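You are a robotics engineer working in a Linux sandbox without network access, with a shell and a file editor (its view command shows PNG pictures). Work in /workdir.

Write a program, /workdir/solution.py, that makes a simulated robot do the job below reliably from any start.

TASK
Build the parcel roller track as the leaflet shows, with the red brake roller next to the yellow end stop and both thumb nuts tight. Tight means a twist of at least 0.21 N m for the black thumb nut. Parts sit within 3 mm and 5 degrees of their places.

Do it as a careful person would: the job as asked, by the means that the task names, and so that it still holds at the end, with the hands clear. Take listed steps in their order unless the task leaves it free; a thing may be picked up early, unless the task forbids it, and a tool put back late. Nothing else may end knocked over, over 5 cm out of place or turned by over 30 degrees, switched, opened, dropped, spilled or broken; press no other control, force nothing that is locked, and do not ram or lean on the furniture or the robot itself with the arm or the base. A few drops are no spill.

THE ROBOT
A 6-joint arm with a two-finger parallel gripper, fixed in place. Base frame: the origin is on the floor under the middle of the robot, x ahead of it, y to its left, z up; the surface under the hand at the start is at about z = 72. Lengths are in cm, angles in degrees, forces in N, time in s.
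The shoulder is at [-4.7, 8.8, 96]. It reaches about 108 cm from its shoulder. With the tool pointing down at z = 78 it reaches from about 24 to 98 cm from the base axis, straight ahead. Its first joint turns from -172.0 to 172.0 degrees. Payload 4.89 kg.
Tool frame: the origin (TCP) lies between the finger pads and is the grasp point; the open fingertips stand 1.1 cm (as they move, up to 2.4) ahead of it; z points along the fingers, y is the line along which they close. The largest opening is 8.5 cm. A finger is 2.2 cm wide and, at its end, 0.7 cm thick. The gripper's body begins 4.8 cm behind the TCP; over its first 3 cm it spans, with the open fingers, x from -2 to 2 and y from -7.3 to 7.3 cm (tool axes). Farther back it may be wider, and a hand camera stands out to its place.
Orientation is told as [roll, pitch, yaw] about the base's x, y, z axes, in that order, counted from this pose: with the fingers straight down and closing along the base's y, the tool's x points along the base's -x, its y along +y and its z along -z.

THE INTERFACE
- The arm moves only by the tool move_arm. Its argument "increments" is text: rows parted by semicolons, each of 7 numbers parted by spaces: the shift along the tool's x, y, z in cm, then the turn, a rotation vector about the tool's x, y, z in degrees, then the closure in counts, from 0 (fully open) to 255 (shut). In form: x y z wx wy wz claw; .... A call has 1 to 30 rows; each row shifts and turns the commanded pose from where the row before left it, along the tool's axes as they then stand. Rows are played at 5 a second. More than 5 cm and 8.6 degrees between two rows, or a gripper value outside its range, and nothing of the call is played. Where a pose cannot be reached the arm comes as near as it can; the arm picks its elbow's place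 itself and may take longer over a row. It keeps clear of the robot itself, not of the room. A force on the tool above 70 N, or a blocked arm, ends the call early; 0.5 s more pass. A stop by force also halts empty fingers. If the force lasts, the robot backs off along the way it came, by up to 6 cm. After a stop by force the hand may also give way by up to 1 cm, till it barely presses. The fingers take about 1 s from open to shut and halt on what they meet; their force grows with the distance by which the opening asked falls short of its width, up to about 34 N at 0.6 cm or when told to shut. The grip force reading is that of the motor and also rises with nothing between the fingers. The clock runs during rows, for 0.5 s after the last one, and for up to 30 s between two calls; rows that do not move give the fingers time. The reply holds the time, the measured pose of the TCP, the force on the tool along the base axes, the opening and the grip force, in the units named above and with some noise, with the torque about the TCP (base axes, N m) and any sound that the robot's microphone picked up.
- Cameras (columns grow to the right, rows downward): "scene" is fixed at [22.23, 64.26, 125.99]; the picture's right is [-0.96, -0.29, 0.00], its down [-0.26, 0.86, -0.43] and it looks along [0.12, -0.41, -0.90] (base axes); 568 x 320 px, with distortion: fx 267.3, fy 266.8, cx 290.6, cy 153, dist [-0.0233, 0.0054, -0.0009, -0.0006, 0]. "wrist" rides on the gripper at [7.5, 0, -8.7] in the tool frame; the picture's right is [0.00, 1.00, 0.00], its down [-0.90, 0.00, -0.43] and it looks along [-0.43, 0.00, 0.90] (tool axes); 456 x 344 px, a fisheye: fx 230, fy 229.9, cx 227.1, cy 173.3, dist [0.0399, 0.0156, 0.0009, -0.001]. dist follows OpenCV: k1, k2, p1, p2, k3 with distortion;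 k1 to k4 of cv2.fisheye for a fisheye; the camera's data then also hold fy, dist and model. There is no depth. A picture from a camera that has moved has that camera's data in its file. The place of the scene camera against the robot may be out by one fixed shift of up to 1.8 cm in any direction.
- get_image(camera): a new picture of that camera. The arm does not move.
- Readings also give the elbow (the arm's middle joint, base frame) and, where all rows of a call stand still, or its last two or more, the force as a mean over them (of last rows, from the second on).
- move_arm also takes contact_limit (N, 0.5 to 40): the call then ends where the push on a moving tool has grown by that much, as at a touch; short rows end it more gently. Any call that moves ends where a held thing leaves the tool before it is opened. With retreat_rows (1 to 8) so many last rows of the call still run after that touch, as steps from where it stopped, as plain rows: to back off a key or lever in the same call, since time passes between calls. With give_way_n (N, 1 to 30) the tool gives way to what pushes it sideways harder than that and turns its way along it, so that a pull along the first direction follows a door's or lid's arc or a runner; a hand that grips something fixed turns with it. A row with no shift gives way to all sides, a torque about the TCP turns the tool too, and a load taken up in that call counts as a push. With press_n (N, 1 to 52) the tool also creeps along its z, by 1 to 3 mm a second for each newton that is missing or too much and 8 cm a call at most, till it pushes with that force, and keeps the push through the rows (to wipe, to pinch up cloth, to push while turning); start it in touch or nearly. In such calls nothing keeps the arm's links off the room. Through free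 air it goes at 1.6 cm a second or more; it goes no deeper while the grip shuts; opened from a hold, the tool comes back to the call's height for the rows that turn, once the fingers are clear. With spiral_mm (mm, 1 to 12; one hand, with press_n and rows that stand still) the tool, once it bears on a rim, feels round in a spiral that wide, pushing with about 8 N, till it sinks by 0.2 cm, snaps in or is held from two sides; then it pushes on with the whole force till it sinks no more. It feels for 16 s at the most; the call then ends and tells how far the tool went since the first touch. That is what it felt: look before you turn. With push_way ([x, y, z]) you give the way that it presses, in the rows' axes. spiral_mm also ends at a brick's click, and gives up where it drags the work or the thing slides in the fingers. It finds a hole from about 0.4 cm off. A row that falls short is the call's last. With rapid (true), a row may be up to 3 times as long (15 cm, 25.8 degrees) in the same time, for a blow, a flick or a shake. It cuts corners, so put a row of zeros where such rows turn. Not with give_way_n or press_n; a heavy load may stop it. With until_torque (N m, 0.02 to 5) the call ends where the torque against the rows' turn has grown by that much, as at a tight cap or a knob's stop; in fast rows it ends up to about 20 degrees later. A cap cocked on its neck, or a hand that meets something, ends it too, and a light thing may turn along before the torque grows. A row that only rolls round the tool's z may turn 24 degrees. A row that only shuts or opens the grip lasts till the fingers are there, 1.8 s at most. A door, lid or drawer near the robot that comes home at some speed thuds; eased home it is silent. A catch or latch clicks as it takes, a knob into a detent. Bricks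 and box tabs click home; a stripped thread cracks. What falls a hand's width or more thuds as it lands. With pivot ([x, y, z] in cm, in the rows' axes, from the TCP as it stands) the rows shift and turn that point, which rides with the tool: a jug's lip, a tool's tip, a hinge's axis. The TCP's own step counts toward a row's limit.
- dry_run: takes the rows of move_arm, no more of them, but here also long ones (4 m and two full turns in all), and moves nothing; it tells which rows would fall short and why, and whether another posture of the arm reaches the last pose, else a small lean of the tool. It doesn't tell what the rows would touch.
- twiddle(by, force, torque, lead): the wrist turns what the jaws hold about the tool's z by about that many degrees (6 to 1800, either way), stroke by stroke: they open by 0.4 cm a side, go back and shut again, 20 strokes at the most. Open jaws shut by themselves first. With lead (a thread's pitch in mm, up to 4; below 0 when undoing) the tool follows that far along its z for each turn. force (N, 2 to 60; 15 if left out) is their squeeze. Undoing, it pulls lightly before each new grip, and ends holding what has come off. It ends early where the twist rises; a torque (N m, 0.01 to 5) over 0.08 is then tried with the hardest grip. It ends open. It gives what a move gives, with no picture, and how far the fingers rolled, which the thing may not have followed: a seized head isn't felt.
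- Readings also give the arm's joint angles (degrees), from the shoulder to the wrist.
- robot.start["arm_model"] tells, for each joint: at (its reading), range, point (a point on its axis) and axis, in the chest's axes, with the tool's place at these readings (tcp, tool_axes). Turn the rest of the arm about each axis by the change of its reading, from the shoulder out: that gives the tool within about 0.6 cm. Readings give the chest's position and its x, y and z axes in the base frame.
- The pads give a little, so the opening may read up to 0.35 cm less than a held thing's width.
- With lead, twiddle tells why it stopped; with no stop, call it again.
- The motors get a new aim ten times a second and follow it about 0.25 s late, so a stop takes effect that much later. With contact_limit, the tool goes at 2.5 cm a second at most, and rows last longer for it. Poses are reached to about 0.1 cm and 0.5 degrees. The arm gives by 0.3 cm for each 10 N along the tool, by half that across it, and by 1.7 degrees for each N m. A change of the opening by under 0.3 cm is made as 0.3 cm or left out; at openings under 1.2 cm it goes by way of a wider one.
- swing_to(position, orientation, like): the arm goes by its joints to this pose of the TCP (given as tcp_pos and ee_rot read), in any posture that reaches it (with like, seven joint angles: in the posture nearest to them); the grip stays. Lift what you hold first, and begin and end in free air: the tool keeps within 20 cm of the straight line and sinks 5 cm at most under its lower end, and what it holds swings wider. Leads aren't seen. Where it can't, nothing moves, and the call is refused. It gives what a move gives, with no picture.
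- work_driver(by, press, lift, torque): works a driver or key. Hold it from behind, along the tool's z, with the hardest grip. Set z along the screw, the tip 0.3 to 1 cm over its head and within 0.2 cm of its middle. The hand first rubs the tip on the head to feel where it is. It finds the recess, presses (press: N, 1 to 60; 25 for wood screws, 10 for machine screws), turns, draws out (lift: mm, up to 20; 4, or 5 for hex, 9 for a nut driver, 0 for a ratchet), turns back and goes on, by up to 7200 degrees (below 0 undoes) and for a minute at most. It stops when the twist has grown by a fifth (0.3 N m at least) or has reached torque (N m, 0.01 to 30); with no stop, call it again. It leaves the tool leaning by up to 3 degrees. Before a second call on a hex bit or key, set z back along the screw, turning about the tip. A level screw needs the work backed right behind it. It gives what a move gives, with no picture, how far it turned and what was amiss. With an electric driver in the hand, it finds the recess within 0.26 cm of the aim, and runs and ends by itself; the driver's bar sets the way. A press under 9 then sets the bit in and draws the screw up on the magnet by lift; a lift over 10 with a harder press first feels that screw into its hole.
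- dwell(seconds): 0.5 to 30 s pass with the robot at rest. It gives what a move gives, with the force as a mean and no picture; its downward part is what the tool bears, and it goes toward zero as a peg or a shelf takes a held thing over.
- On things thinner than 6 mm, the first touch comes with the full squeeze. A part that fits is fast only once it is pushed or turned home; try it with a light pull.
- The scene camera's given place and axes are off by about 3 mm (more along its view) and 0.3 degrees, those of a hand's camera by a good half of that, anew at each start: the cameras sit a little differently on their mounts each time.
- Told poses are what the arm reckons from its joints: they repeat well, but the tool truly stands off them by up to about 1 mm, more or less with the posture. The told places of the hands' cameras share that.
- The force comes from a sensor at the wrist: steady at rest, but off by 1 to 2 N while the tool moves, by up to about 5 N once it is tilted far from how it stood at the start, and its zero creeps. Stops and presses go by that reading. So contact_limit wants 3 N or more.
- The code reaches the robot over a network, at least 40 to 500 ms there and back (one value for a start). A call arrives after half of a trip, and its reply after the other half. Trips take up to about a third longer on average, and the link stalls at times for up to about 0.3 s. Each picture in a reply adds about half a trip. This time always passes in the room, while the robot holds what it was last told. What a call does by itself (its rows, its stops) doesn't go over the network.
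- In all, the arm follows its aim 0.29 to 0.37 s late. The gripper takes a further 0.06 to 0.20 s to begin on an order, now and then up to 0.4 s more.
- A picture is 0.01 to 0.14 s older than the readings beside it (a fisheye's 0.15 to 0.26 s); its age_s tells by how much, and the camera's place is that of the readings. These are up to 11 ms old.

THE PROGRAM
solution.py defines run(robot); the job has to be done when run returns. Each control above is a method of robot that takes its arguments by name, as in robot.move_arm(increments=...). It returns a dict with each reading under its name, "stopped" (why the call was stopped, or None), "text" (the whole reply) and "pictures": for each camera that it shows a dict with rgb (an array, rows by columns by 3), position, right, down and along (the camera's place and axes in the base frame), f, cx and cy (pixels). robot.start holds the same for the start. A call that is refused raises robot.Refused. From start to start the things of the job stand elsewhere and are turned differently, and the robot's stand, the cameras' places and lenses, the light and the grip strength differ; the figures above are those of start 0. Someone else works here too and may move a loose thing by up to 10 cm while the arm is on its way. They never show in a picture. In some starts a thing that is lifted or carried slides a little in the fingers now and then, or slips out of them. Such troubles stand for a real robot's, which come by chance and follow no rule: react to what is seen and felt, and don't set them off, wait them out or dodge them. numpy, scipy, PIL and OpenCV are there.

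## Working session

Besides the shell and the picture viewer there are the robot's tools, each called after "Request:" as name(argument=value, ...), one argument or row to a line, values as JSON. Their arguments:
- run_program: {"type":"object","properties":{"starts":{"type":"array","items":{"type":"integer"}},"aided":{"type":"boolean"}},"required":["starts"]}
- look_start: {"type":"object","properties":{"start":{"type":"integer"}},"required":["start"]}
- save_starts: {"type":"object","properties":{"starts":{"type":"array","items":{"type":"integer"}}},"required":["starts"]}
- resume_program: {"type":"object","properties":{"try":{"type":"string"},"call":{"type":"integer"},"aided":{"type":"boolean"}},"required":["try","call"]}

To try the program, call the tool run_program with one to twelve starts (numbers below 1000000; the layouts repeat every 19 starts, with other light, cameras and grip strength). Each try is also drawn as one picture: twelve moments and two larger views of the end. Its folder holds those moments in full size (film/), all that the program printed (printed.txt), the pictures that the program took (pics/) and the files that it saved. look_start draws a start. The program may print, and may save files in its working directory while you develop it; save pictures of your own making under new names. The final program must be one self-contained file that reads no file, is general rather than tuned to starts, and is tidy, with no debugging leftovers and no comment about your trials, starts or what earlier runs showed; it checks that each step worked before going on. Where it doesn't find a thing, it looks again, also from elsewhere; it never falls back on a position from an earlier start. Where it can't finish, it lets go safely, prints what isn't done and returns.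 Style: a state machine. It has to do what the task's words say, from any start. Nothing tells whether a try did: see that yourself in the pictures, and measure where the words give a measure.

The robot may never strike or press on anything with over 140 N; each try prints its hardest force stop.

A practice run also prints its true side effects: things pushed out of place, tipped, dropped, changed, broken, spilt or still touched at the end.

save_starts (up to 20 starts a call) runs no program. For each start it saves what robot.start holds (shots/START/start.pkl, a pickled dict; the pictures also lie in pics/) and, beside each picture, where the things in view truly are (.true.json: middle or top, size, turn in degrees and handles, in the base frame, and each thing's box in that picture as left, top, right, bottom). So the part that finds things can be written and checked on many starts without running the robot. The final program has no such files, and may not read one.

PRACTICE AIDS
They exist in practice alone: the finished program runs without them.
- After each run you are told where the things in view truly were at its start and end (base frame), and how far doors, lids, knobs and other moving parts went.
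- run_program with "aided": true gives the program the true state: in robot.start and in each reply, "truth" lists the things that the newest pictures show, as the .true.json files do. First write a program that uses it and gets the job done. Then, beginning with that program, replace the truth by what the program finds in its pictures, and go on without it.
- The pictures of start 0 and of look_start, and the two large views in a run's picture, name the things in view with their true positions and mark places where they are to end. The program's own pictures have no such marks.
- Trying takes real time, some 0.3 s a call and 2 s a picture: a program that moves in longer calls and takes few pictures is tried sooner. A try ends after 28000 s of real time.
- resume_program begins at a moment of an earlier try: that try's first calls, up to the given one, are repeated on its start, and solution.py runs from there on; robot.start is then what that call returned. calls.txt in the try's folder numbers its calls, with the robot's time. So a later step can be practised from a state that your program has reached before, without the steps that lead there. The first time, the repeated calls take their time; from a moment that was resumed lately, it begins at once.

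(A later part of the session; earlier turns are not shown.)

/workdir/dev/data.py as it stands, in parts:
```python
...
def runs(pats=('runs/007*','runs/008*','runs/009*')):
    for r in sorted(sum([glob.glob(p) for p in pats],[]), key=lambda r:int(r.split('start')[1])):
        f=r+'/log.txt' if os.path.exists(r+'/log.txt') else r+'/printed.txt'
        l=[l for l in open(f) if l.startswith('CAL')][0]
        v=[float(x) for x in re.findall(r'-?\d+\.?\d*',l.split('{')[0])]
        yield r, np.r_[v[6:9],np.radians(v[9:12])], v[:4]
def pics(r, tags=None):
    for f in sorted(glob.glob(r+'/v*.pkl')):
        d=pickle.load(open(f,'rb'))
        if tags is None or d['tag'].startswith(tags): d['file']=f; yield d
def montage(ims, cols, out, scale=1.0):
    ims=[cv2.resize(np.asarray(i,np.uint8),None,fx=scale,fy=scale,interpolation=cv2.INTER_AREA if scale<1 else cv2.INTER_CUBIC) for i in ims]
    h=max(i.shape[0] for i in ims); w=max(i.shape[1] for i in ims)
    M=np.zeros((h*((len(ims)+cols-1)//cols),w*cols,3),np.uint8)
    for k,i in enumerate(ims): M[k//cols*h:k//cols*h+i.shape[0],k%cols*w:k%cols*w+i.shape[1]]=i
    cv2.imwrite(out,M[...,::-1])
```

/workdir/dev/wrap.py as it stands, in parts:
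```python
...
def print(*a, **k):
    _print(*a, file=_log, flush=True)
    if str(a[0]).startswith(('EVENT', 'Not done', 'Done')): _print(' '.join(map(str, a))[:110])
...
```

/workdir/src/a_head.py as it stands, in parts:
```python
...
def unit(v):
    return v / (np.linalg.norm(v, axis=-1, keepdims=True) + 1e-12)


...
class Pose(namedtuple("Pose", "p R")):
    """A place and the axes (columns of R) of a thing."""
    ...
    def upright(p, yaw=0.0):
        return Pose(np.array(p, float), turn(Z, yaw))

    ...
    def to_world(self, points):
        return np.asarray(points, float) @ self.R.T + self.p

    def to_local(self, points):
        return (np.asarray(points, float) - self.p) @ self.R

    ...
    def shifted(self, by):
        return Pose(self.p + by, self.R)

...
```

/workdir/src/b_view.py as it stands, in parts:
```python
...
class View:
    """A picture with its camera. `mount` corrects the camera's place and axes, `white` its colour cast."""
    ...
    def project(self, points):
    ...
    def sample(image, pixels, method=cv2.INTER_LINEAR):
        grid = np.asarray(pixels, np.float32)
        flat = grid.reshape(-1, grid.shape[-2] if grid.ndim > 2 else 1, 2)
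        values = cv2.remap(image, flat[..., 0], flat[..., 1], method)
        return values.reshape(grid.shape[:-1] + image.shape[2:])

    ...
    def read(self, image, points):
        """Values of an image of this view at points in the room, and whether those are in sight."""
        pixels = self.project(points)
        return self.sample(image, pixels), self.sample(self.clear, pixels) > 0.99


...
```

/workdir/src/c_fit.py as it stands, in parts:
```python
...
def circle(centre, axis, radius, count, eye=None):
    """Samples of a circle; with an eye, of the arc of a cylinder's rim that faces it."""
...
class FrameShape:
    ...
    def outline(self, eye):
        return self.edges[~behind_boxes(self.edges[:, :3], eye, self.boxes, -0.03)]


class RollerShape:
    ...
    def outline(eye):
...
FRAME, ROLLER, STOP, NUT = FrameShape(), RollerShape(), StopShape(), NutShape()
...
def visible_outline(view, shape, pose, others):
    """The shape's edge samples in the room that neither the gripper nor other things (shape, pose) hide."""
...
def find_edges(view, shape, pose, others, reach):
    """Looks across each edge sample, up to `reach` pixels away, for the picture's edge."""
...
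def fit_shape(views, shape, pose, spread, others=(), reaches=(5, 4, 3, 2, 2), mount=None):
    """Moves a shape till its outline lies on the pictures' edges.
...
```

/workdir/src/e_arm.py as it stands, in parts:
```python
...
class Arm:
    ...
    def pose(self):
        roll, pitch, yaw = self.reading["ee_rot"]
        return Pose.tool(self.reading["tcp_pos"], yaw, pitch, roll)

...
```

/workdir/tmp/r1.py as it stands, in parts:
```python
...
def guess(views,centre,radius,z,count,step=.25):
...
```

View /workdir/tmp/m1.png

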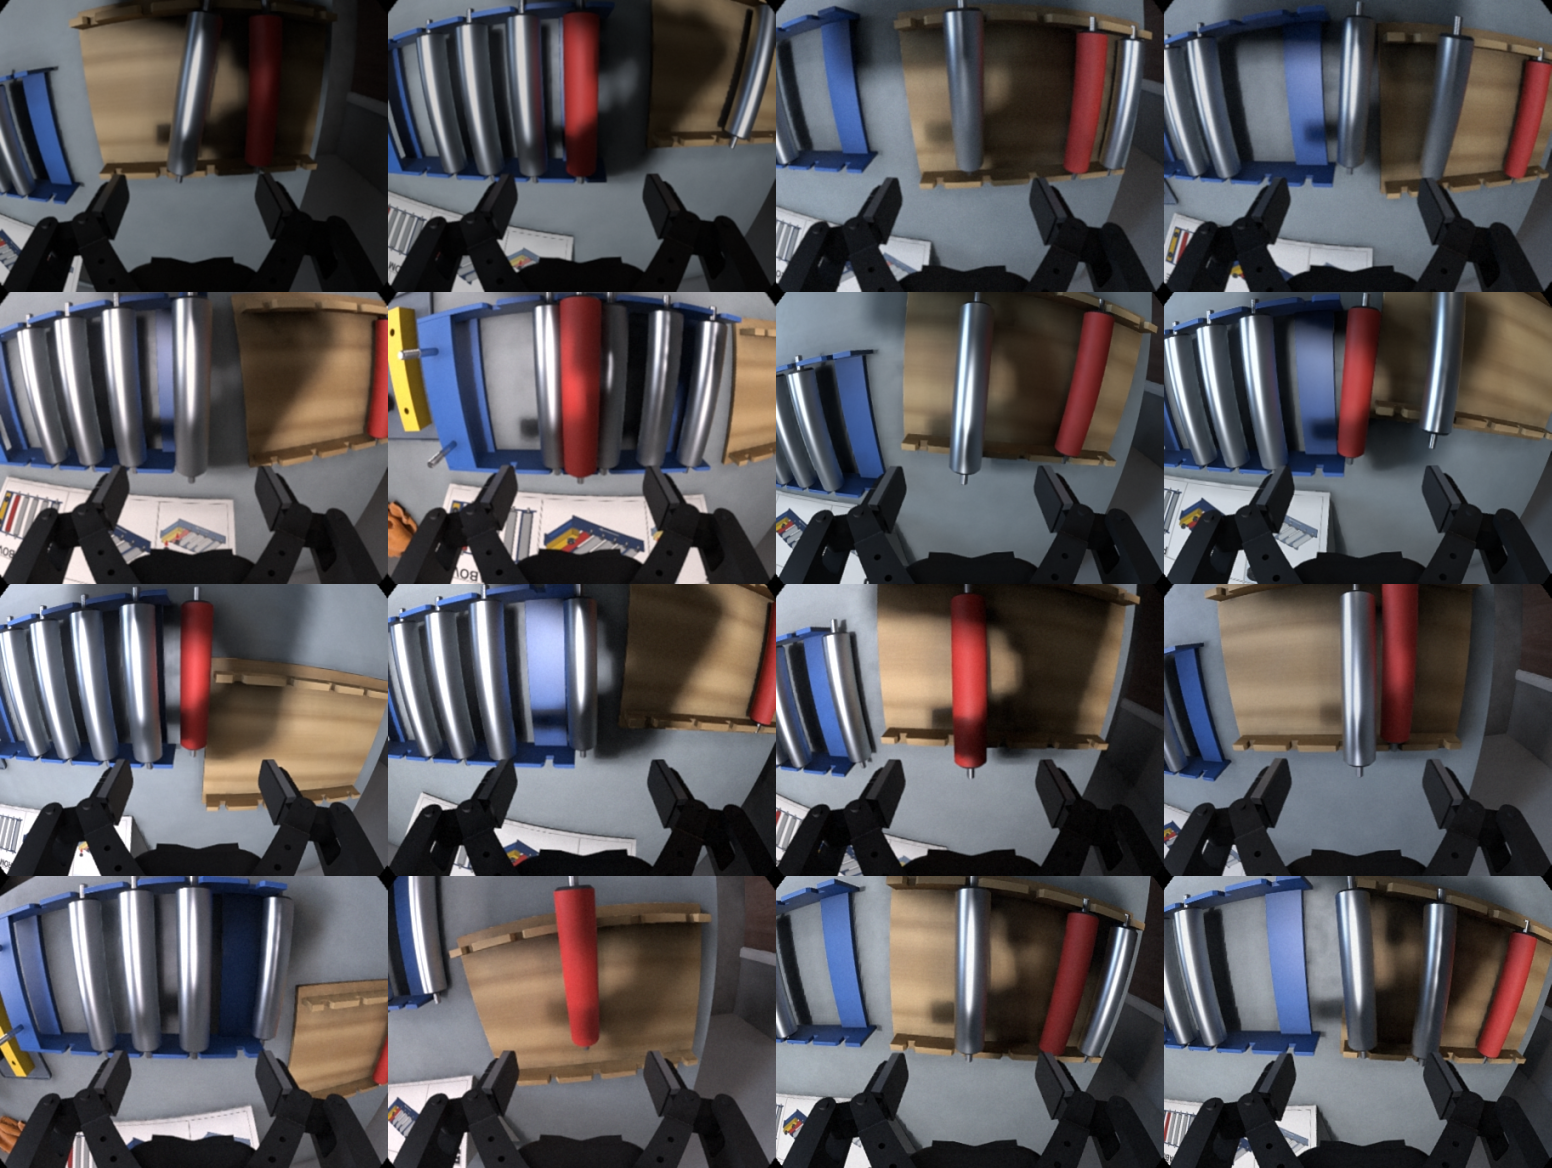

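```bash
cd /workdir && cat > tmp/m1.py <<'E'
import sys; sys.path.insert(0,'dev'); from data import *
ims=[]
for r,m,F in runs(('runs/010*',)):
    k=int(r.split('start')[1])
    ds=list(pics(r,('near stop','near nut')))
    if k in (20,23,24,29,31): ims+=[d['rgb'] for d in ds[:2]]
    if k in (28,29):
        for d in list(pics(r))[-8:]: print(k,d['file'][-8:],d['tag'],[(t['name'][-3:],t['centre']) for t in d['truth'] if 'nut' in t['name'] or 'stop' in t['name']], len(d['truth']))
        ims.append(d['rgb'])
print(len(ims)); montage(ims[:12],4,'tmp/m1.png',0.85)
E
python3 tmp/m1.py
```

```text
28 v095.pkl survey stop [('top', [63.0, 55.0, 73.8]), ('nut', [70.0, 51.0, 73.2]), ('nut', [70.0, 59.0, 73.2]), ('ray', [66.5, 55.0, 72.4])] 14
28 v101.pkl lost stop [('top', [63.1, 47.8, 74.2]), ('nut', [70.0, 51.0, 73.2]), ('nut', [70.0, 59.0, 73.2]), ('ray', [66.6, 55.0, 72.4])] 14
28 v103.pkl lost stop [('top', [63.1, 47.8, 74.2]), ('nut', [70.0, 51.0, 73.2]), ('nut', [70.0, 59.0, 73.2]), ('ray', [66.6, 55.0, 72.4])] 12
28 v105.pkl near stop [('top', [63.1, 47.8, 74.2]), ('nut', [70.0, 51.0, 73.2]), ('nut', [70.0, 59.0, 73.2]), ('ray', [66.6, 55.0, 72.4])] 14
28 v107.pkl survey nut [('top', [63.1, 47.8, 74.2]), ('nut', [70.0, 51.0, 73.2]), ('nut', [70.0, 59.0, 73.2]), ('ray', [66.6, 55.0, 72.4])] 14
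28 v113.pkl lost nut [] 0
28 v115.pkl lost nut [] 0
28 v117.pkl survey nut [] 0
29 v085.pkl near stop [('top', [56.2, 53.8, 73.4]), ('nut', [70.1, 51.7, 73.2]), ('nut', [69.6, 59.7, 73.2]), ('ray', [66.3, 55.5, 72.4])] 13
29 v087.pkl survey nut [('top', [56.2, 53.8, 73.4]), ('nut', [70.1, 51.7, 73.2]), ('nut', [69.6, 59.7, 73.2]), ('ray', [66.3, 55.5, 72.4])] 15
29 v093.pkl lost nut [('top', [56.2, 53.8, 73.4]), ('nut', [54.6, 49.8, 77.8]), ('nut', [69.6, 59.7, 73.2]), ('ray', [66.3, 55.5, 72.4])] 14
29 v095.pkl lost nut [('top', [56.2, 53.8, 73.4]), ('nut', [54.6, 49.8, 77.8]), ('nut', [69.6, 59.7, 73.2]), ('ray', [66.3, 55.5, 72.4])] 13
29 v097.pkl near nut [('top', [56.2, 53.8, 73.4]), ('nut', [54.6, 49.8, 77.8]), ('nut', [69.6, 59.7, 73.2]), ('ray', [66.3, 55.5, 72.4])] 13
29 v099.pkl survey nut [('top', [56.2, 53.8, 73.4]), ('nut', [54.6, 49.8, 77.8]), ('nut', [69.6, 59.7, 73.2]), ('ray', [66.3, 55.5, 72.4])] 15
29 v105.pkl lost nut [] 0
29 v107.pkl lost nut [] 0
12
```

View /workdir/tmp/m1.png

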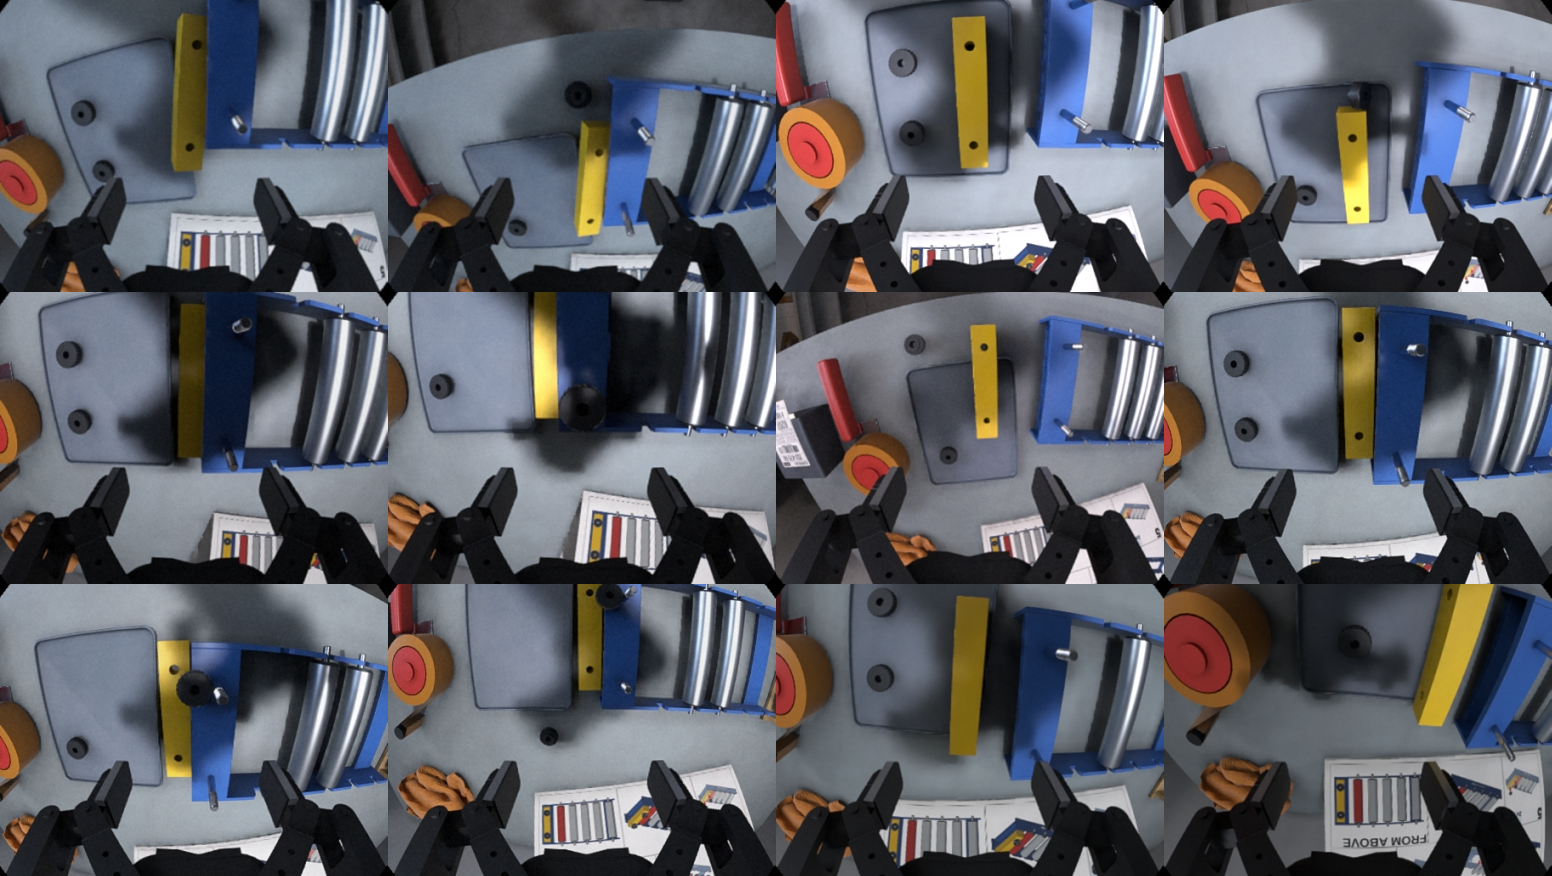

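```bash
cd /workdir && cat > tmp/r2.py <<'E'
exec(open('tmp/r1.py').read().split("if __name__")[0])
FREE=(3,3,2,15,0,10)
def parts(views,pose):
    H=[];Yl=[]
    for v in views:
        e=find_edges(v,ROLLER,pose,(),2); H.append(e.found&(np.abs(e.offsets)<.9)); Yl.append(pose.to_local(e.points)[:,1])
    H=np.concatenate(H);Yl=np.concatenate(Yl)
    gs=[np.abs(Yl)<7.4]+[(s*Yl>7.4)&(s*Yl<7.8) for s in (-1,1)]+[(s*Yl>7.8) for s in (-1,1)]
    return np.array([(H[g].sum()+.6)/(g.sum()+2) for g in gs]),np.array([g.sum() for g in gs])
def rating(views,pose):
    s,n=parts(views,pose); return s[0]*np.sqrt((s[1]*.6+s[3]*.4)*(s[2]*.6+s[4]*.4))
def along_ray(v,p,z): return p.shifted((p.p-v.eye)*(z-p.p[2])/(p.p[2]-v.eye[2]))
def locate(v,c,z0,n=14):
    out=[]
    for _,p in guess([v],c,22,z0+3.2,n):
        fs=[fit_shape([v],ROLLER,along_ray(v,p,z0+h)@Pose.upright([dx,0,0]),FREE,reaches=(7,5,3,2)).pose for dx in (-.7,0,.7) for h in (2.5,4.8)]
        out+=[(rating([v],f),f) for f in fs]
    out.sort(key=lambda x:-x[0]); keep=[]
    for s,p in out:
        if all(np.linalg.norm(q.to_local(p.p)[[0,2]])>2.5 or abs(q.to_local(p.p)[1])>15 for _,q in keep): keep.append((s,p))
    return keep
if __name__=='__main__':
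  for r,m,F in runs(('runs/010*',)):
    for d in list(pics(r,('lost steel','lost brake','near steel','near brake'))):
        v=View(d,d['reading']['width'],m); t0=time.time()
        c=v.eye.copy()
        g=locate(v,c,F[2])
        T=[t for t in d['truth'] if t['name'].endswith('roller') and np.linalg.norm(np.array(t['centre'])[:2]-c[:2])<18]
        TT=[np.array(t['centre']) for t in d['truth'] if t['name'].endswith('roller')]
        out=[]
        for t in T:
            ds=[np.linalg.norm(p.p-t['centre']) for _,p in g]; k=int(np.argmin(ds))
            out.append('%.2f(%.1f)'%(g[k][0],ds[k]) if ds[k]<2.5 else 'MISS')
        print(r[14:],d['tag'][:4],' '.join(out),'| false %.2f'%max([s for s,p in g if min(np.linalg.norm(p.p-t) for t in TT)>2.5]+[0]),'%.1fs'%(time.time()-t0))
E
OMP_NUM_THREADS=1 python3 tmp/r2.py 2>&1 | cut -c1-170 | head -70
```

```text
19 lost 0.48(0.6) 0.72(0.1) | false 0.41 1.3s
19 lost 0.42(1.7) 0.60(0.2) | false 0.37 1.3s
19 near 0.47(0.9) 0.79(0.1) | false 0.24 1.3s
19 lost 0.36(1.7) 0.58(1.0) 0.66(0.2) 0.25(2.0) | false 0.40 1.4s
19 lost 0.30(2.1) 0.36(2.3) 0.29(1.1) 0.61(0.3) | false 0.49 1.4s
19 near 0.33(1.6) 0.13(1.5) 0.30(2.0) 0.19(1.7) | false 0.58 1.4s
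20 lost 0.43(0.1) 0.54(1.9) | false 0.53 1.3s
20 lost 0.66(0.3) 0.54(0.3) 0.77(0.1) | false 0.44 1.3s
20 near 0.18(1.7) 0.69(0.1) | false 0.56 1.3s
20 lost 0.81(0.1) 0.70(0.2) 0.26(1.8) 0.24(1.5) | false 0.48 1.3s
20 lost 0.50(0.4) 0.54(0.2) 0.78(0.2) | false 0.42 1.3s
20 near 0.75(0.1) 0.55(0.4) 0.31(1.5) | false 0.44 1.3s
21 lost 0.51(1.9) 0.57(1.1) 0.38(2.5) 0.16(1.1) | false 0.61 1.3s
21 lost 0.35(2.3) 0.50(0.9) | false 0.67 1.3s
21 near MISS 0.33(1.7) 0.30(1.7) 0.25(0.9) | false 0.43 1.2s
21 lost 0.54(2.1) 0.38(1.8) 0.60(1.2) | false 0.51 1.2s
21 lost 0.41(1.2) 0.58(1.7) 0.36(1.6) 0.28(1.6) 0.51(0.7) | false 0.41 1.2s
21 near 0.31(1.4) 0.24(1.7) 0.47(2.0) 0.25(1.7) MISS | false 0.32 1.1s
22 lost 0.36(1.7) 0.52(1.2) 0.76(0.1) | false 0.47 1.2s
22 lost 0.21(1.5) 0.68(0.0) | false 0.42 1.2s
22 near 0.39(2.2) 0.80(0.1) | false 0.34 1.4s
22 lost 0.64(1.0) 0.64(0.8) 0.25(1.9) 0.70(0.1) | false 0.41 1.3s
22 lost 0.36(0.4) 0.44(1.9) MISS 0.73(0.1) | false 0.48 1.3s
22 near 0.43(0.1) 0.50(1.2) 0.31(1.7) 0.78(0.1) | false 0.38 1.3s
23 lost 0.49(2.5) 0.60(0.6) 0.40(1.6) 0.46(2.3) 0.75(0.2) | false 0.53 1.4s
23 lost 0.26(1.9) 0.25(1.4) 0.46(1.9) 0.75(0.2) | false 0.47 1.4s
23 near 0.42(2.0) 0.28(1.7) 0.31(2.1) 0.74(0.1) | false 0.39 1.4s
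24 lost 0.71(0.2) 0.35(2.2) MISS 0.34(1.9) | false 0.41 1.4s
24 lost 0.23(2.0) 0.51(1.7) | false 0.48 1.4s
24 near 0.71(0.1) 0.52(2.1) 0.37(1.7) | false 0.41 1.2s
24 lost MISS 0.49(2.1) 0.33(1.3) 0.64(1.2) | false 0.49 1.3s
24 lost 0.80(0.3) 0.58(1.6) | false 0.43 1.3s
24 near 0.76(0.1) 0.25(1.6) | false 0.52 1.2s
26 lost 0.39(1.7) 0.22(2.0) 0.61(0.7) | false 0.57 1.1s
26 lost 0.49(2.3) 0.46(1.6) | false 0.38 1.0s
26 near MISS 0.49(0.1) | false 0.37 1.1s
28 lost 0.62(0.1) 0.56(0.9) 0.31(1.5) 0.30(1.1) | false 0.51 1.2s
28 lost 0.70(0.0) 0.41(2.2) 0.49(1.7) | false 0.41 1.2s
28 near 0.64(0.1) 0.77(0.1) 0.57(1.4) 0.15(2.0) | false 0.49 1.3s
28 lost 0.51(0.6) 0.43(1.8) 0.79(0.2) | false 0.42 1.2s
28 lost 0.81(0.0) | false 0.48 1.2s
28 near 0.55(0.3) | false 0.41 1.2s
29 lost 0.63(1.3) 0.57(1.7) | false 0.57 1.2s
29 lost 0.77(0.1) 0.57(2.3) 0.89(0.2) | false 0.61 1.2s
29 near 0.76(0.1) 0.68(0.0) 0.51(1.4) | false 0.54 1.4s
29 lost 0.78(0.1) 0.52(0.9) 0.36(0.9) | false 0.61 1.4s
29 lost 0.41(1.1) 0.66(0.5) 0.73(0.1) | false 0.54 1.4s
29 near 0.85(0.1) 0.48(1.2) 0.50(1.4) | false 0.44 1.1s
31 lost 0.71(0.2) 0.38(1.9) | false 0.42 1.2s
31 lost 0.69(0.1) | false 0.37 1.1s
31 near 0.76(0.1) | false 0.47 1.1s
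31 lost 0.55(0.7) 0.77(0.1) 0.46(2.1) | false 0.39 1.4s
31 lost 0.85(0.1) 0.84(0.1) | false 0.36 1.3s
31 near MISS 0.41(0.6) | false 0.45 1.3s
```

```bash
cd /workdir && cat > tmp/m2.py <<'E'
exec(open('tmp/r2.py').read().split("if __name__")[0])
ims=[]
for r,m,F in runs(('runs/010*',)):
    k=int(r.split('start')[1])
    ds=list(pics(r,('near steel','near brake','lost steel','lost brake')))
    for kk,i in ((19,5),(21,2),(24,4),(22,0)):
        if k!=kk: continue
        d=ds[i]; v=View(d,d['reading']['width'],m); im=cv2.resize(d['rgb'][:230,40:420],None,fx=2,fy=2,interpolation=cv2.INTER_CUBIC)
        im=(255*(im/255.)**.7).astype(np.uint8)
        for t in d['truth']:
            if t['name'].endswith('roller') and abs(t['centre'][2]-75.8)<.05:
                pts,_=visible_outline(v,ROLLER,Pose.upright(t['centre'],F[3]),())
                for u in v.project(pts): cv2.circle(im,(int((u[0]-40)*2+.5),int(u[1]*2+.5)),1,(0,255,0),-1)
        ims.append(im)
montage(ims,2,'tmp/m1.png',1)
E
python3 tmp/m2.py
```

```text
Traceback (most recent call last):
  File "/workdir/tmp/m2.py", line 1, in <module>
    exec(open('tmp/r2.py').read().split("if __name__")[0])
    ~~~~^^^^^^^^^^^^^^^^^^^^^^^^^^^^^^^^^^^^^^^^^^^^^^^^^^
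  File "<string>", line 1
    exec(open('tmp/r1.py').read().split("
                                        ^
SyntaxError: unterminated string literal (detected at line 1)
```

View /workdir/tmp/m1.png

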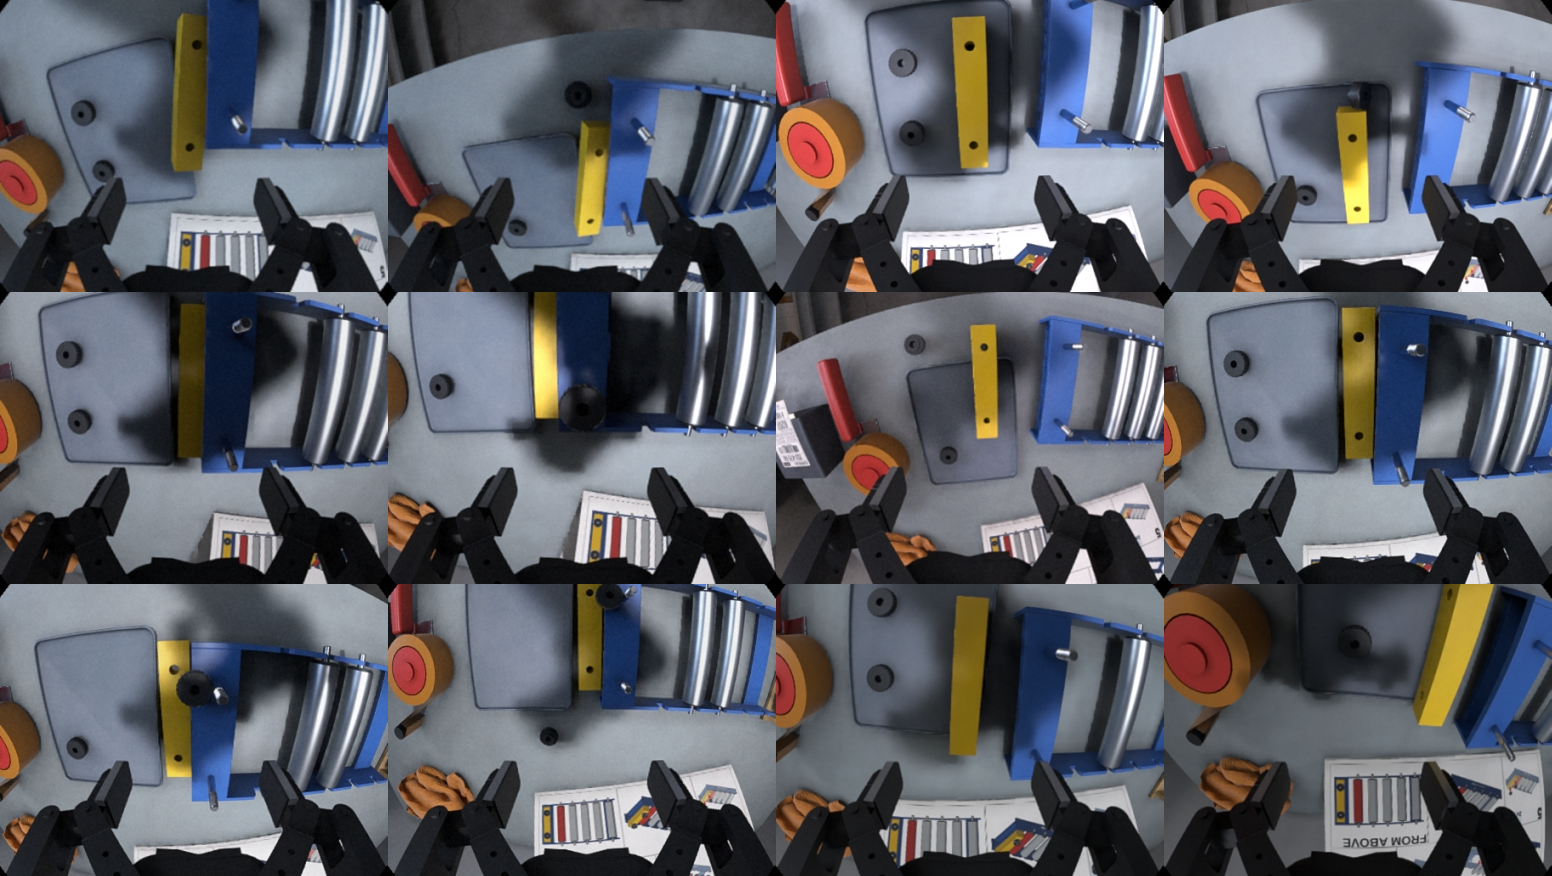

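```bash
cd /workdir && sed -i '1s/.*/from r1 import */' tmp/r2.py && sed -i '1s/.*/from r2 import */' tmp/m2.py && python3 tmp/m2.py && cp tmp/m1.png tmp/m2.png
```

```text
(no output)
```

View /workdir/tmp/m2.png

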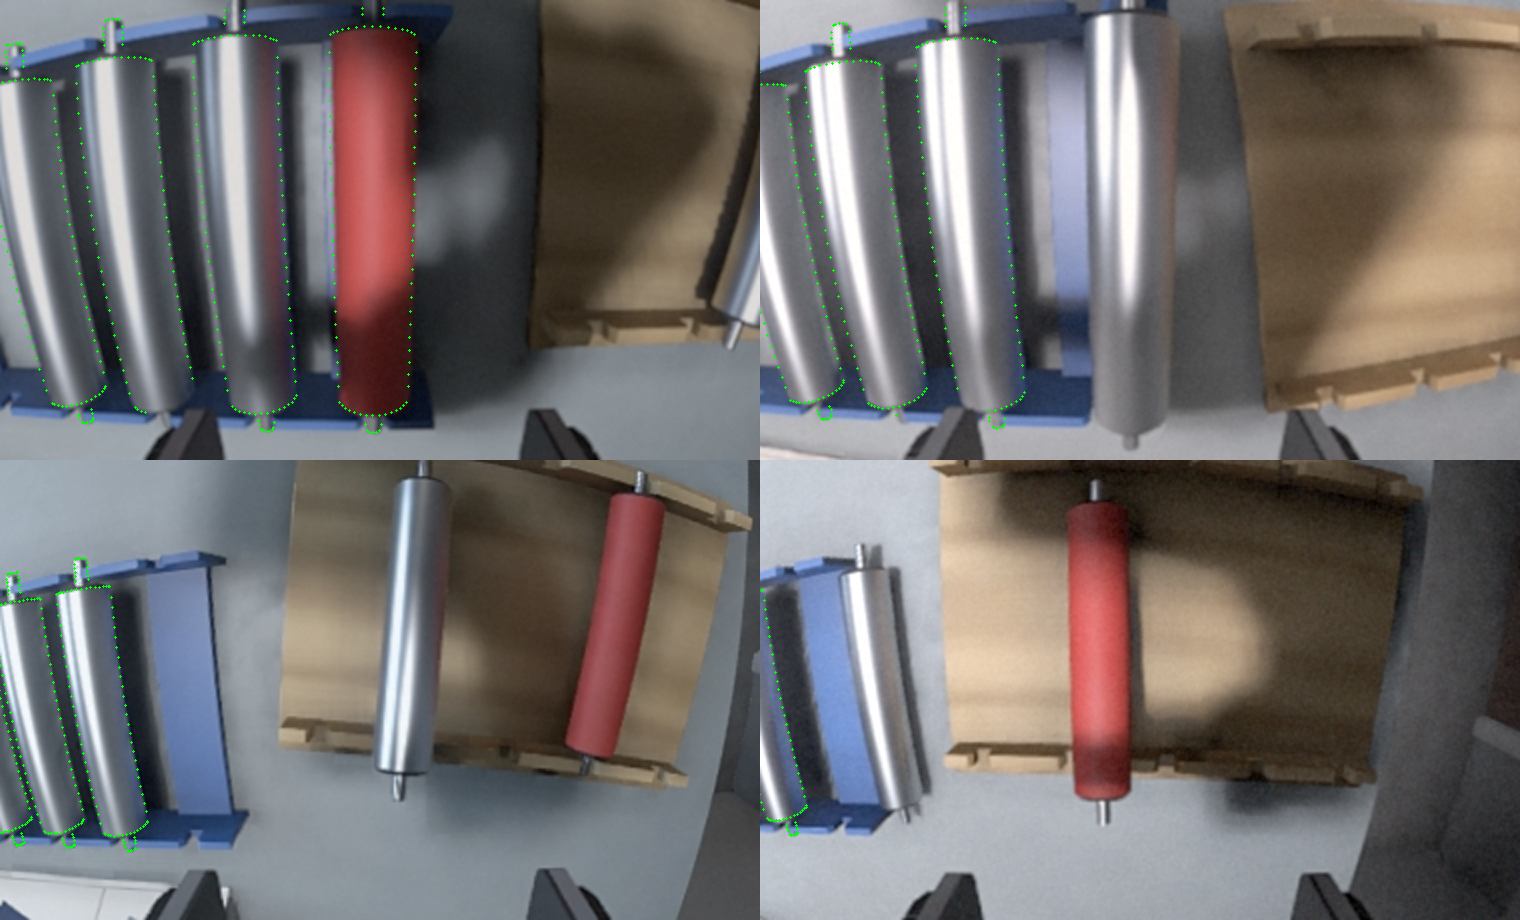

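```bash
cd /workdir && cat > tmp/r3.py <<'E'
from r2 import *
def field(view):
    if not hasattr(view,'fld'):
        c=cv2.GaussianBlur(view.rgb,(0,0),0.7)
        s=cv2.Sobel(c,-1,1,0,scale=1/8)+1j*cv2.Sobel(c,-1,0,1,scale=1/8)
        e=(np.abs(s)**2).sum(-1)
        t=(s**2).sum(-1)/(e+3*(1.5+0.04*c.mean(-1))**2+1.0*cv2.GaussianBlur(e,(0,0),2.5))*view.clear
        view.fld=np.dstack([t.real,t.imag]).astype(np.float32)
    return view.fld
def edge_score(view,pts,dirs,shifts):
    a=unit(view.project(pts+.01*dirs)-view.project(pts)); n=-np.stack([a[:,0]**2-a[:,1]**2,2*a[:,0]*a[:,1]],1)
    return (view.sample(field(view),view.project(pts+shifts))*n).sum(-1)
def pair_ends(views,pose,z0):
    g=np.stack(np.meshgrid(np.arange(-2,2.1,.2),np.arange(-2.4,2.5,.2),np.arange(1.6,7.7,.35)+z0-pose.p[2]),-1).reshape(-1,3)
    outs=[]
    for v in views:
        o=ROLLER.outline(pose.to_local(v.eye)); outs.append((pose.to_world(o[:,:3]),o[:,3:]@pose.R.T,o[:,1]))
    best=[]
    eye=np.mean([v.eye for v in views],0)
    for s in (-1,1):
        end=pose.to_world([0,s*7.6,0]); sh=g@pose.R.T; ray=(end-eye)/(end-eye)[2]; sh[:,:2]+=sh[:,2:]*ray[:2]
        sc=sum(edge_score(v,p[s*y>7.4],d[s*y>7.4],sh[:,None]).mean(1) for v,(p,d,y) in zip(views,outs))
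        top=np.argsort(-sc)[:200]; best.append((sh[top],sc[top],end))
    (sa,ca,ea),(sb,cb,eb)=best
    L=np.linalg.norm((eb+sb)[None]-(ea+sa)[:,None],axis=-1)
    tot=ca[:,None]+cb[None]-len(views)*np.maximum(np.abs(L-15.2)-.15,0)
    i,j=np.unravel_index(np.argsort(-tot,axis=None)[:400],tot.shape); tot=tot[i,j]
    for v,(p,d,y) in zip(views,outs):
        k=np.abs(y)<7.4; w=(y[k,None]/15.2+.5)
        tot=tot+.7*edge_score(v,p[k],d[k],sa[i][:,None]*(1-w)+sb[j][:,None]*w).mean(1)
    k=tot.argmax(); a,b=ea+sa[i[k]],eb+sb[j[k]]; y=unit(b-a); x=unit(np.cross(y,Z))
    return tot[k]/len(views)/2.7,Pose((a+b)/2,np.stack([x,y,np.cross(x,y)],1))
def locate(views,c,z0,n=12):
    out=[]
    for v in views[-2:]:
      for _,p in guess([v],c,20,z0+3.5,n):
        s,q=pair_ends(views,p,z0); f=fit_shape(views,ROLLER,q,(.3,.3,.3,2,0,2),reaches=(2,2)).pose
        out.append((s,rating(views,f),f))
    out.sort(key=lambda x:-x[0]); keep=[]
    for s,r,p in out:
        if all(np.linalg.norm(q.to_local(p.p)[[0,2]])>2.5 or abs(q.to_local(p.p)[1])>15 for _,_,q in keep): keep.append((s,r,p))
    return keep
if __name__=='__main__':
  for r,m,F in runs(('runs/010*',)):
    ds=list(pics(r,('lost steel','lost brake','near steel','near brake')))
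    for k0 in range(0,len(ds),3):
        views=[View(d,d['reading']['width'],m) for d in ds[k0:k0+2]]; t0=time.time(); d=ds[k0]
        c=np.mean([v.eye for v in views],0)
        g=locate(views,c,F[2])
        T=[t for t in d['truth'] if t['name'].endswith('roller') and np.linalg.norm(np.array(t['centre'])[:2]-c[:2])<18]
        TT=[np.array(t['centre']) for d in ds[k0:k0+2] for t in d['truth'] if t['name'].endswith('roller')]
        out=[]
        for t in T:
            dd=[np.linalg.norm(p.p-t['centre']) for _,_,p in g]; k=int(np.argmin(dd))
            out.append('%.2f/%.2f(%.1f)'%(g[k][0],g[k][1],dd[k]) if dd[k]<2.5 else 'MISS')
        fs=[(s,q) for s,q,p in g if min(np.linalg.norm(p.p-t) for t in TT)>2.5]+[(0,0)]
        print(r[14:],' '.join(out),'| false %.2f/%.2f'%tuple(np.max(fs,0)),'%.1fs'%(time.time()-t0))
E
OMP_NUM_THREADS=1 python3 tmp/r3.py 2>&1 | cut -c1-170 | head -70
```

```text
19 0.30/0.73(0.1) 0.34/0.71(0.1) | false 0.22/0.21 4.0s
19 0.25/0.72(0.1) 0.31/0.76(0.1) 0.31/0.73(0.1) 0.33/0.68(0.1) | false 0.24/0.23 3.8s
20 0.25/0.45(0.4) | false 0.20/0.34 3.7s
20 0.29/0.76(0.0) 0.26/0.36(1.0) 0.34/0.64(0.1) | false 0.21/0.23 3.9s
21 0.35/0.74(0.1) 0.40/0.71(0.1) 0.33/0.83(0.2) 0.27/0.77(0.1) | false 0.24/0.29 3.9s
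21 0.32/0.74(0.0) MISS MISS 0.41/0.72(0.1) | false 0.25/0.37 4.1s
22 0.26/0.35(0.1) 0.45/0.79(0.0) | false 0.22/0.27 4.2s
22 0.21/0.68(0.0) 0.36/0.75(0.0) 0.37/0.73(0.1) 0.32/0.77(0.1) 0.41/0.74(0.1) | false 0.23/0.28 3.6s
23 0.33/0.81(0.1) 0.37/0.81(0.2) 0.29/0.73(0.3) 0.34/0.76(0.2) 0.40/0.78(0.2) | false 0.24/0.38 3.5s
24 0.28/0.68(0.1) 0.28/0.62(0.2) 0.25/0.80(0.2) 0.28/0.79(0.1) | false 0.25/0.38 3.7s
24 0.28/0.64(0.2) 0.37/0.67(0.1) | false 0.26/0.41 4.0s
26 0.26/0.50(0.2) 0.27/0.68(0.1) | false 0.21/0.35 4.3s
28 0.25/0.67(0.1) 0.39/0.76(0.2) 0.36/0.78(0.2) 0.29/0.47(0.2) | false 0.24/0.50 4.3s
28 0.27/0.55(0.4) 0.34/0.89(0.1) | false 0.20/0.31 4.4s
29 0.28/0.37(0.8) 0.39/0.81(0.1) | false 0.26/0.42 4.4s
29 0.29/0.79(0.1) 0.31/0.82(0.0) 0.35/0.75(0.0) 0.30/0.87(0.1) | false 0.19/0.30 4.2s
31 0.25/0.69(0.1) | false 0.21/0.26 3.7s
31 0.28/0.78(0.1) 0.31/0.83(0.1) | false 0.21/0.31 3.3s
```

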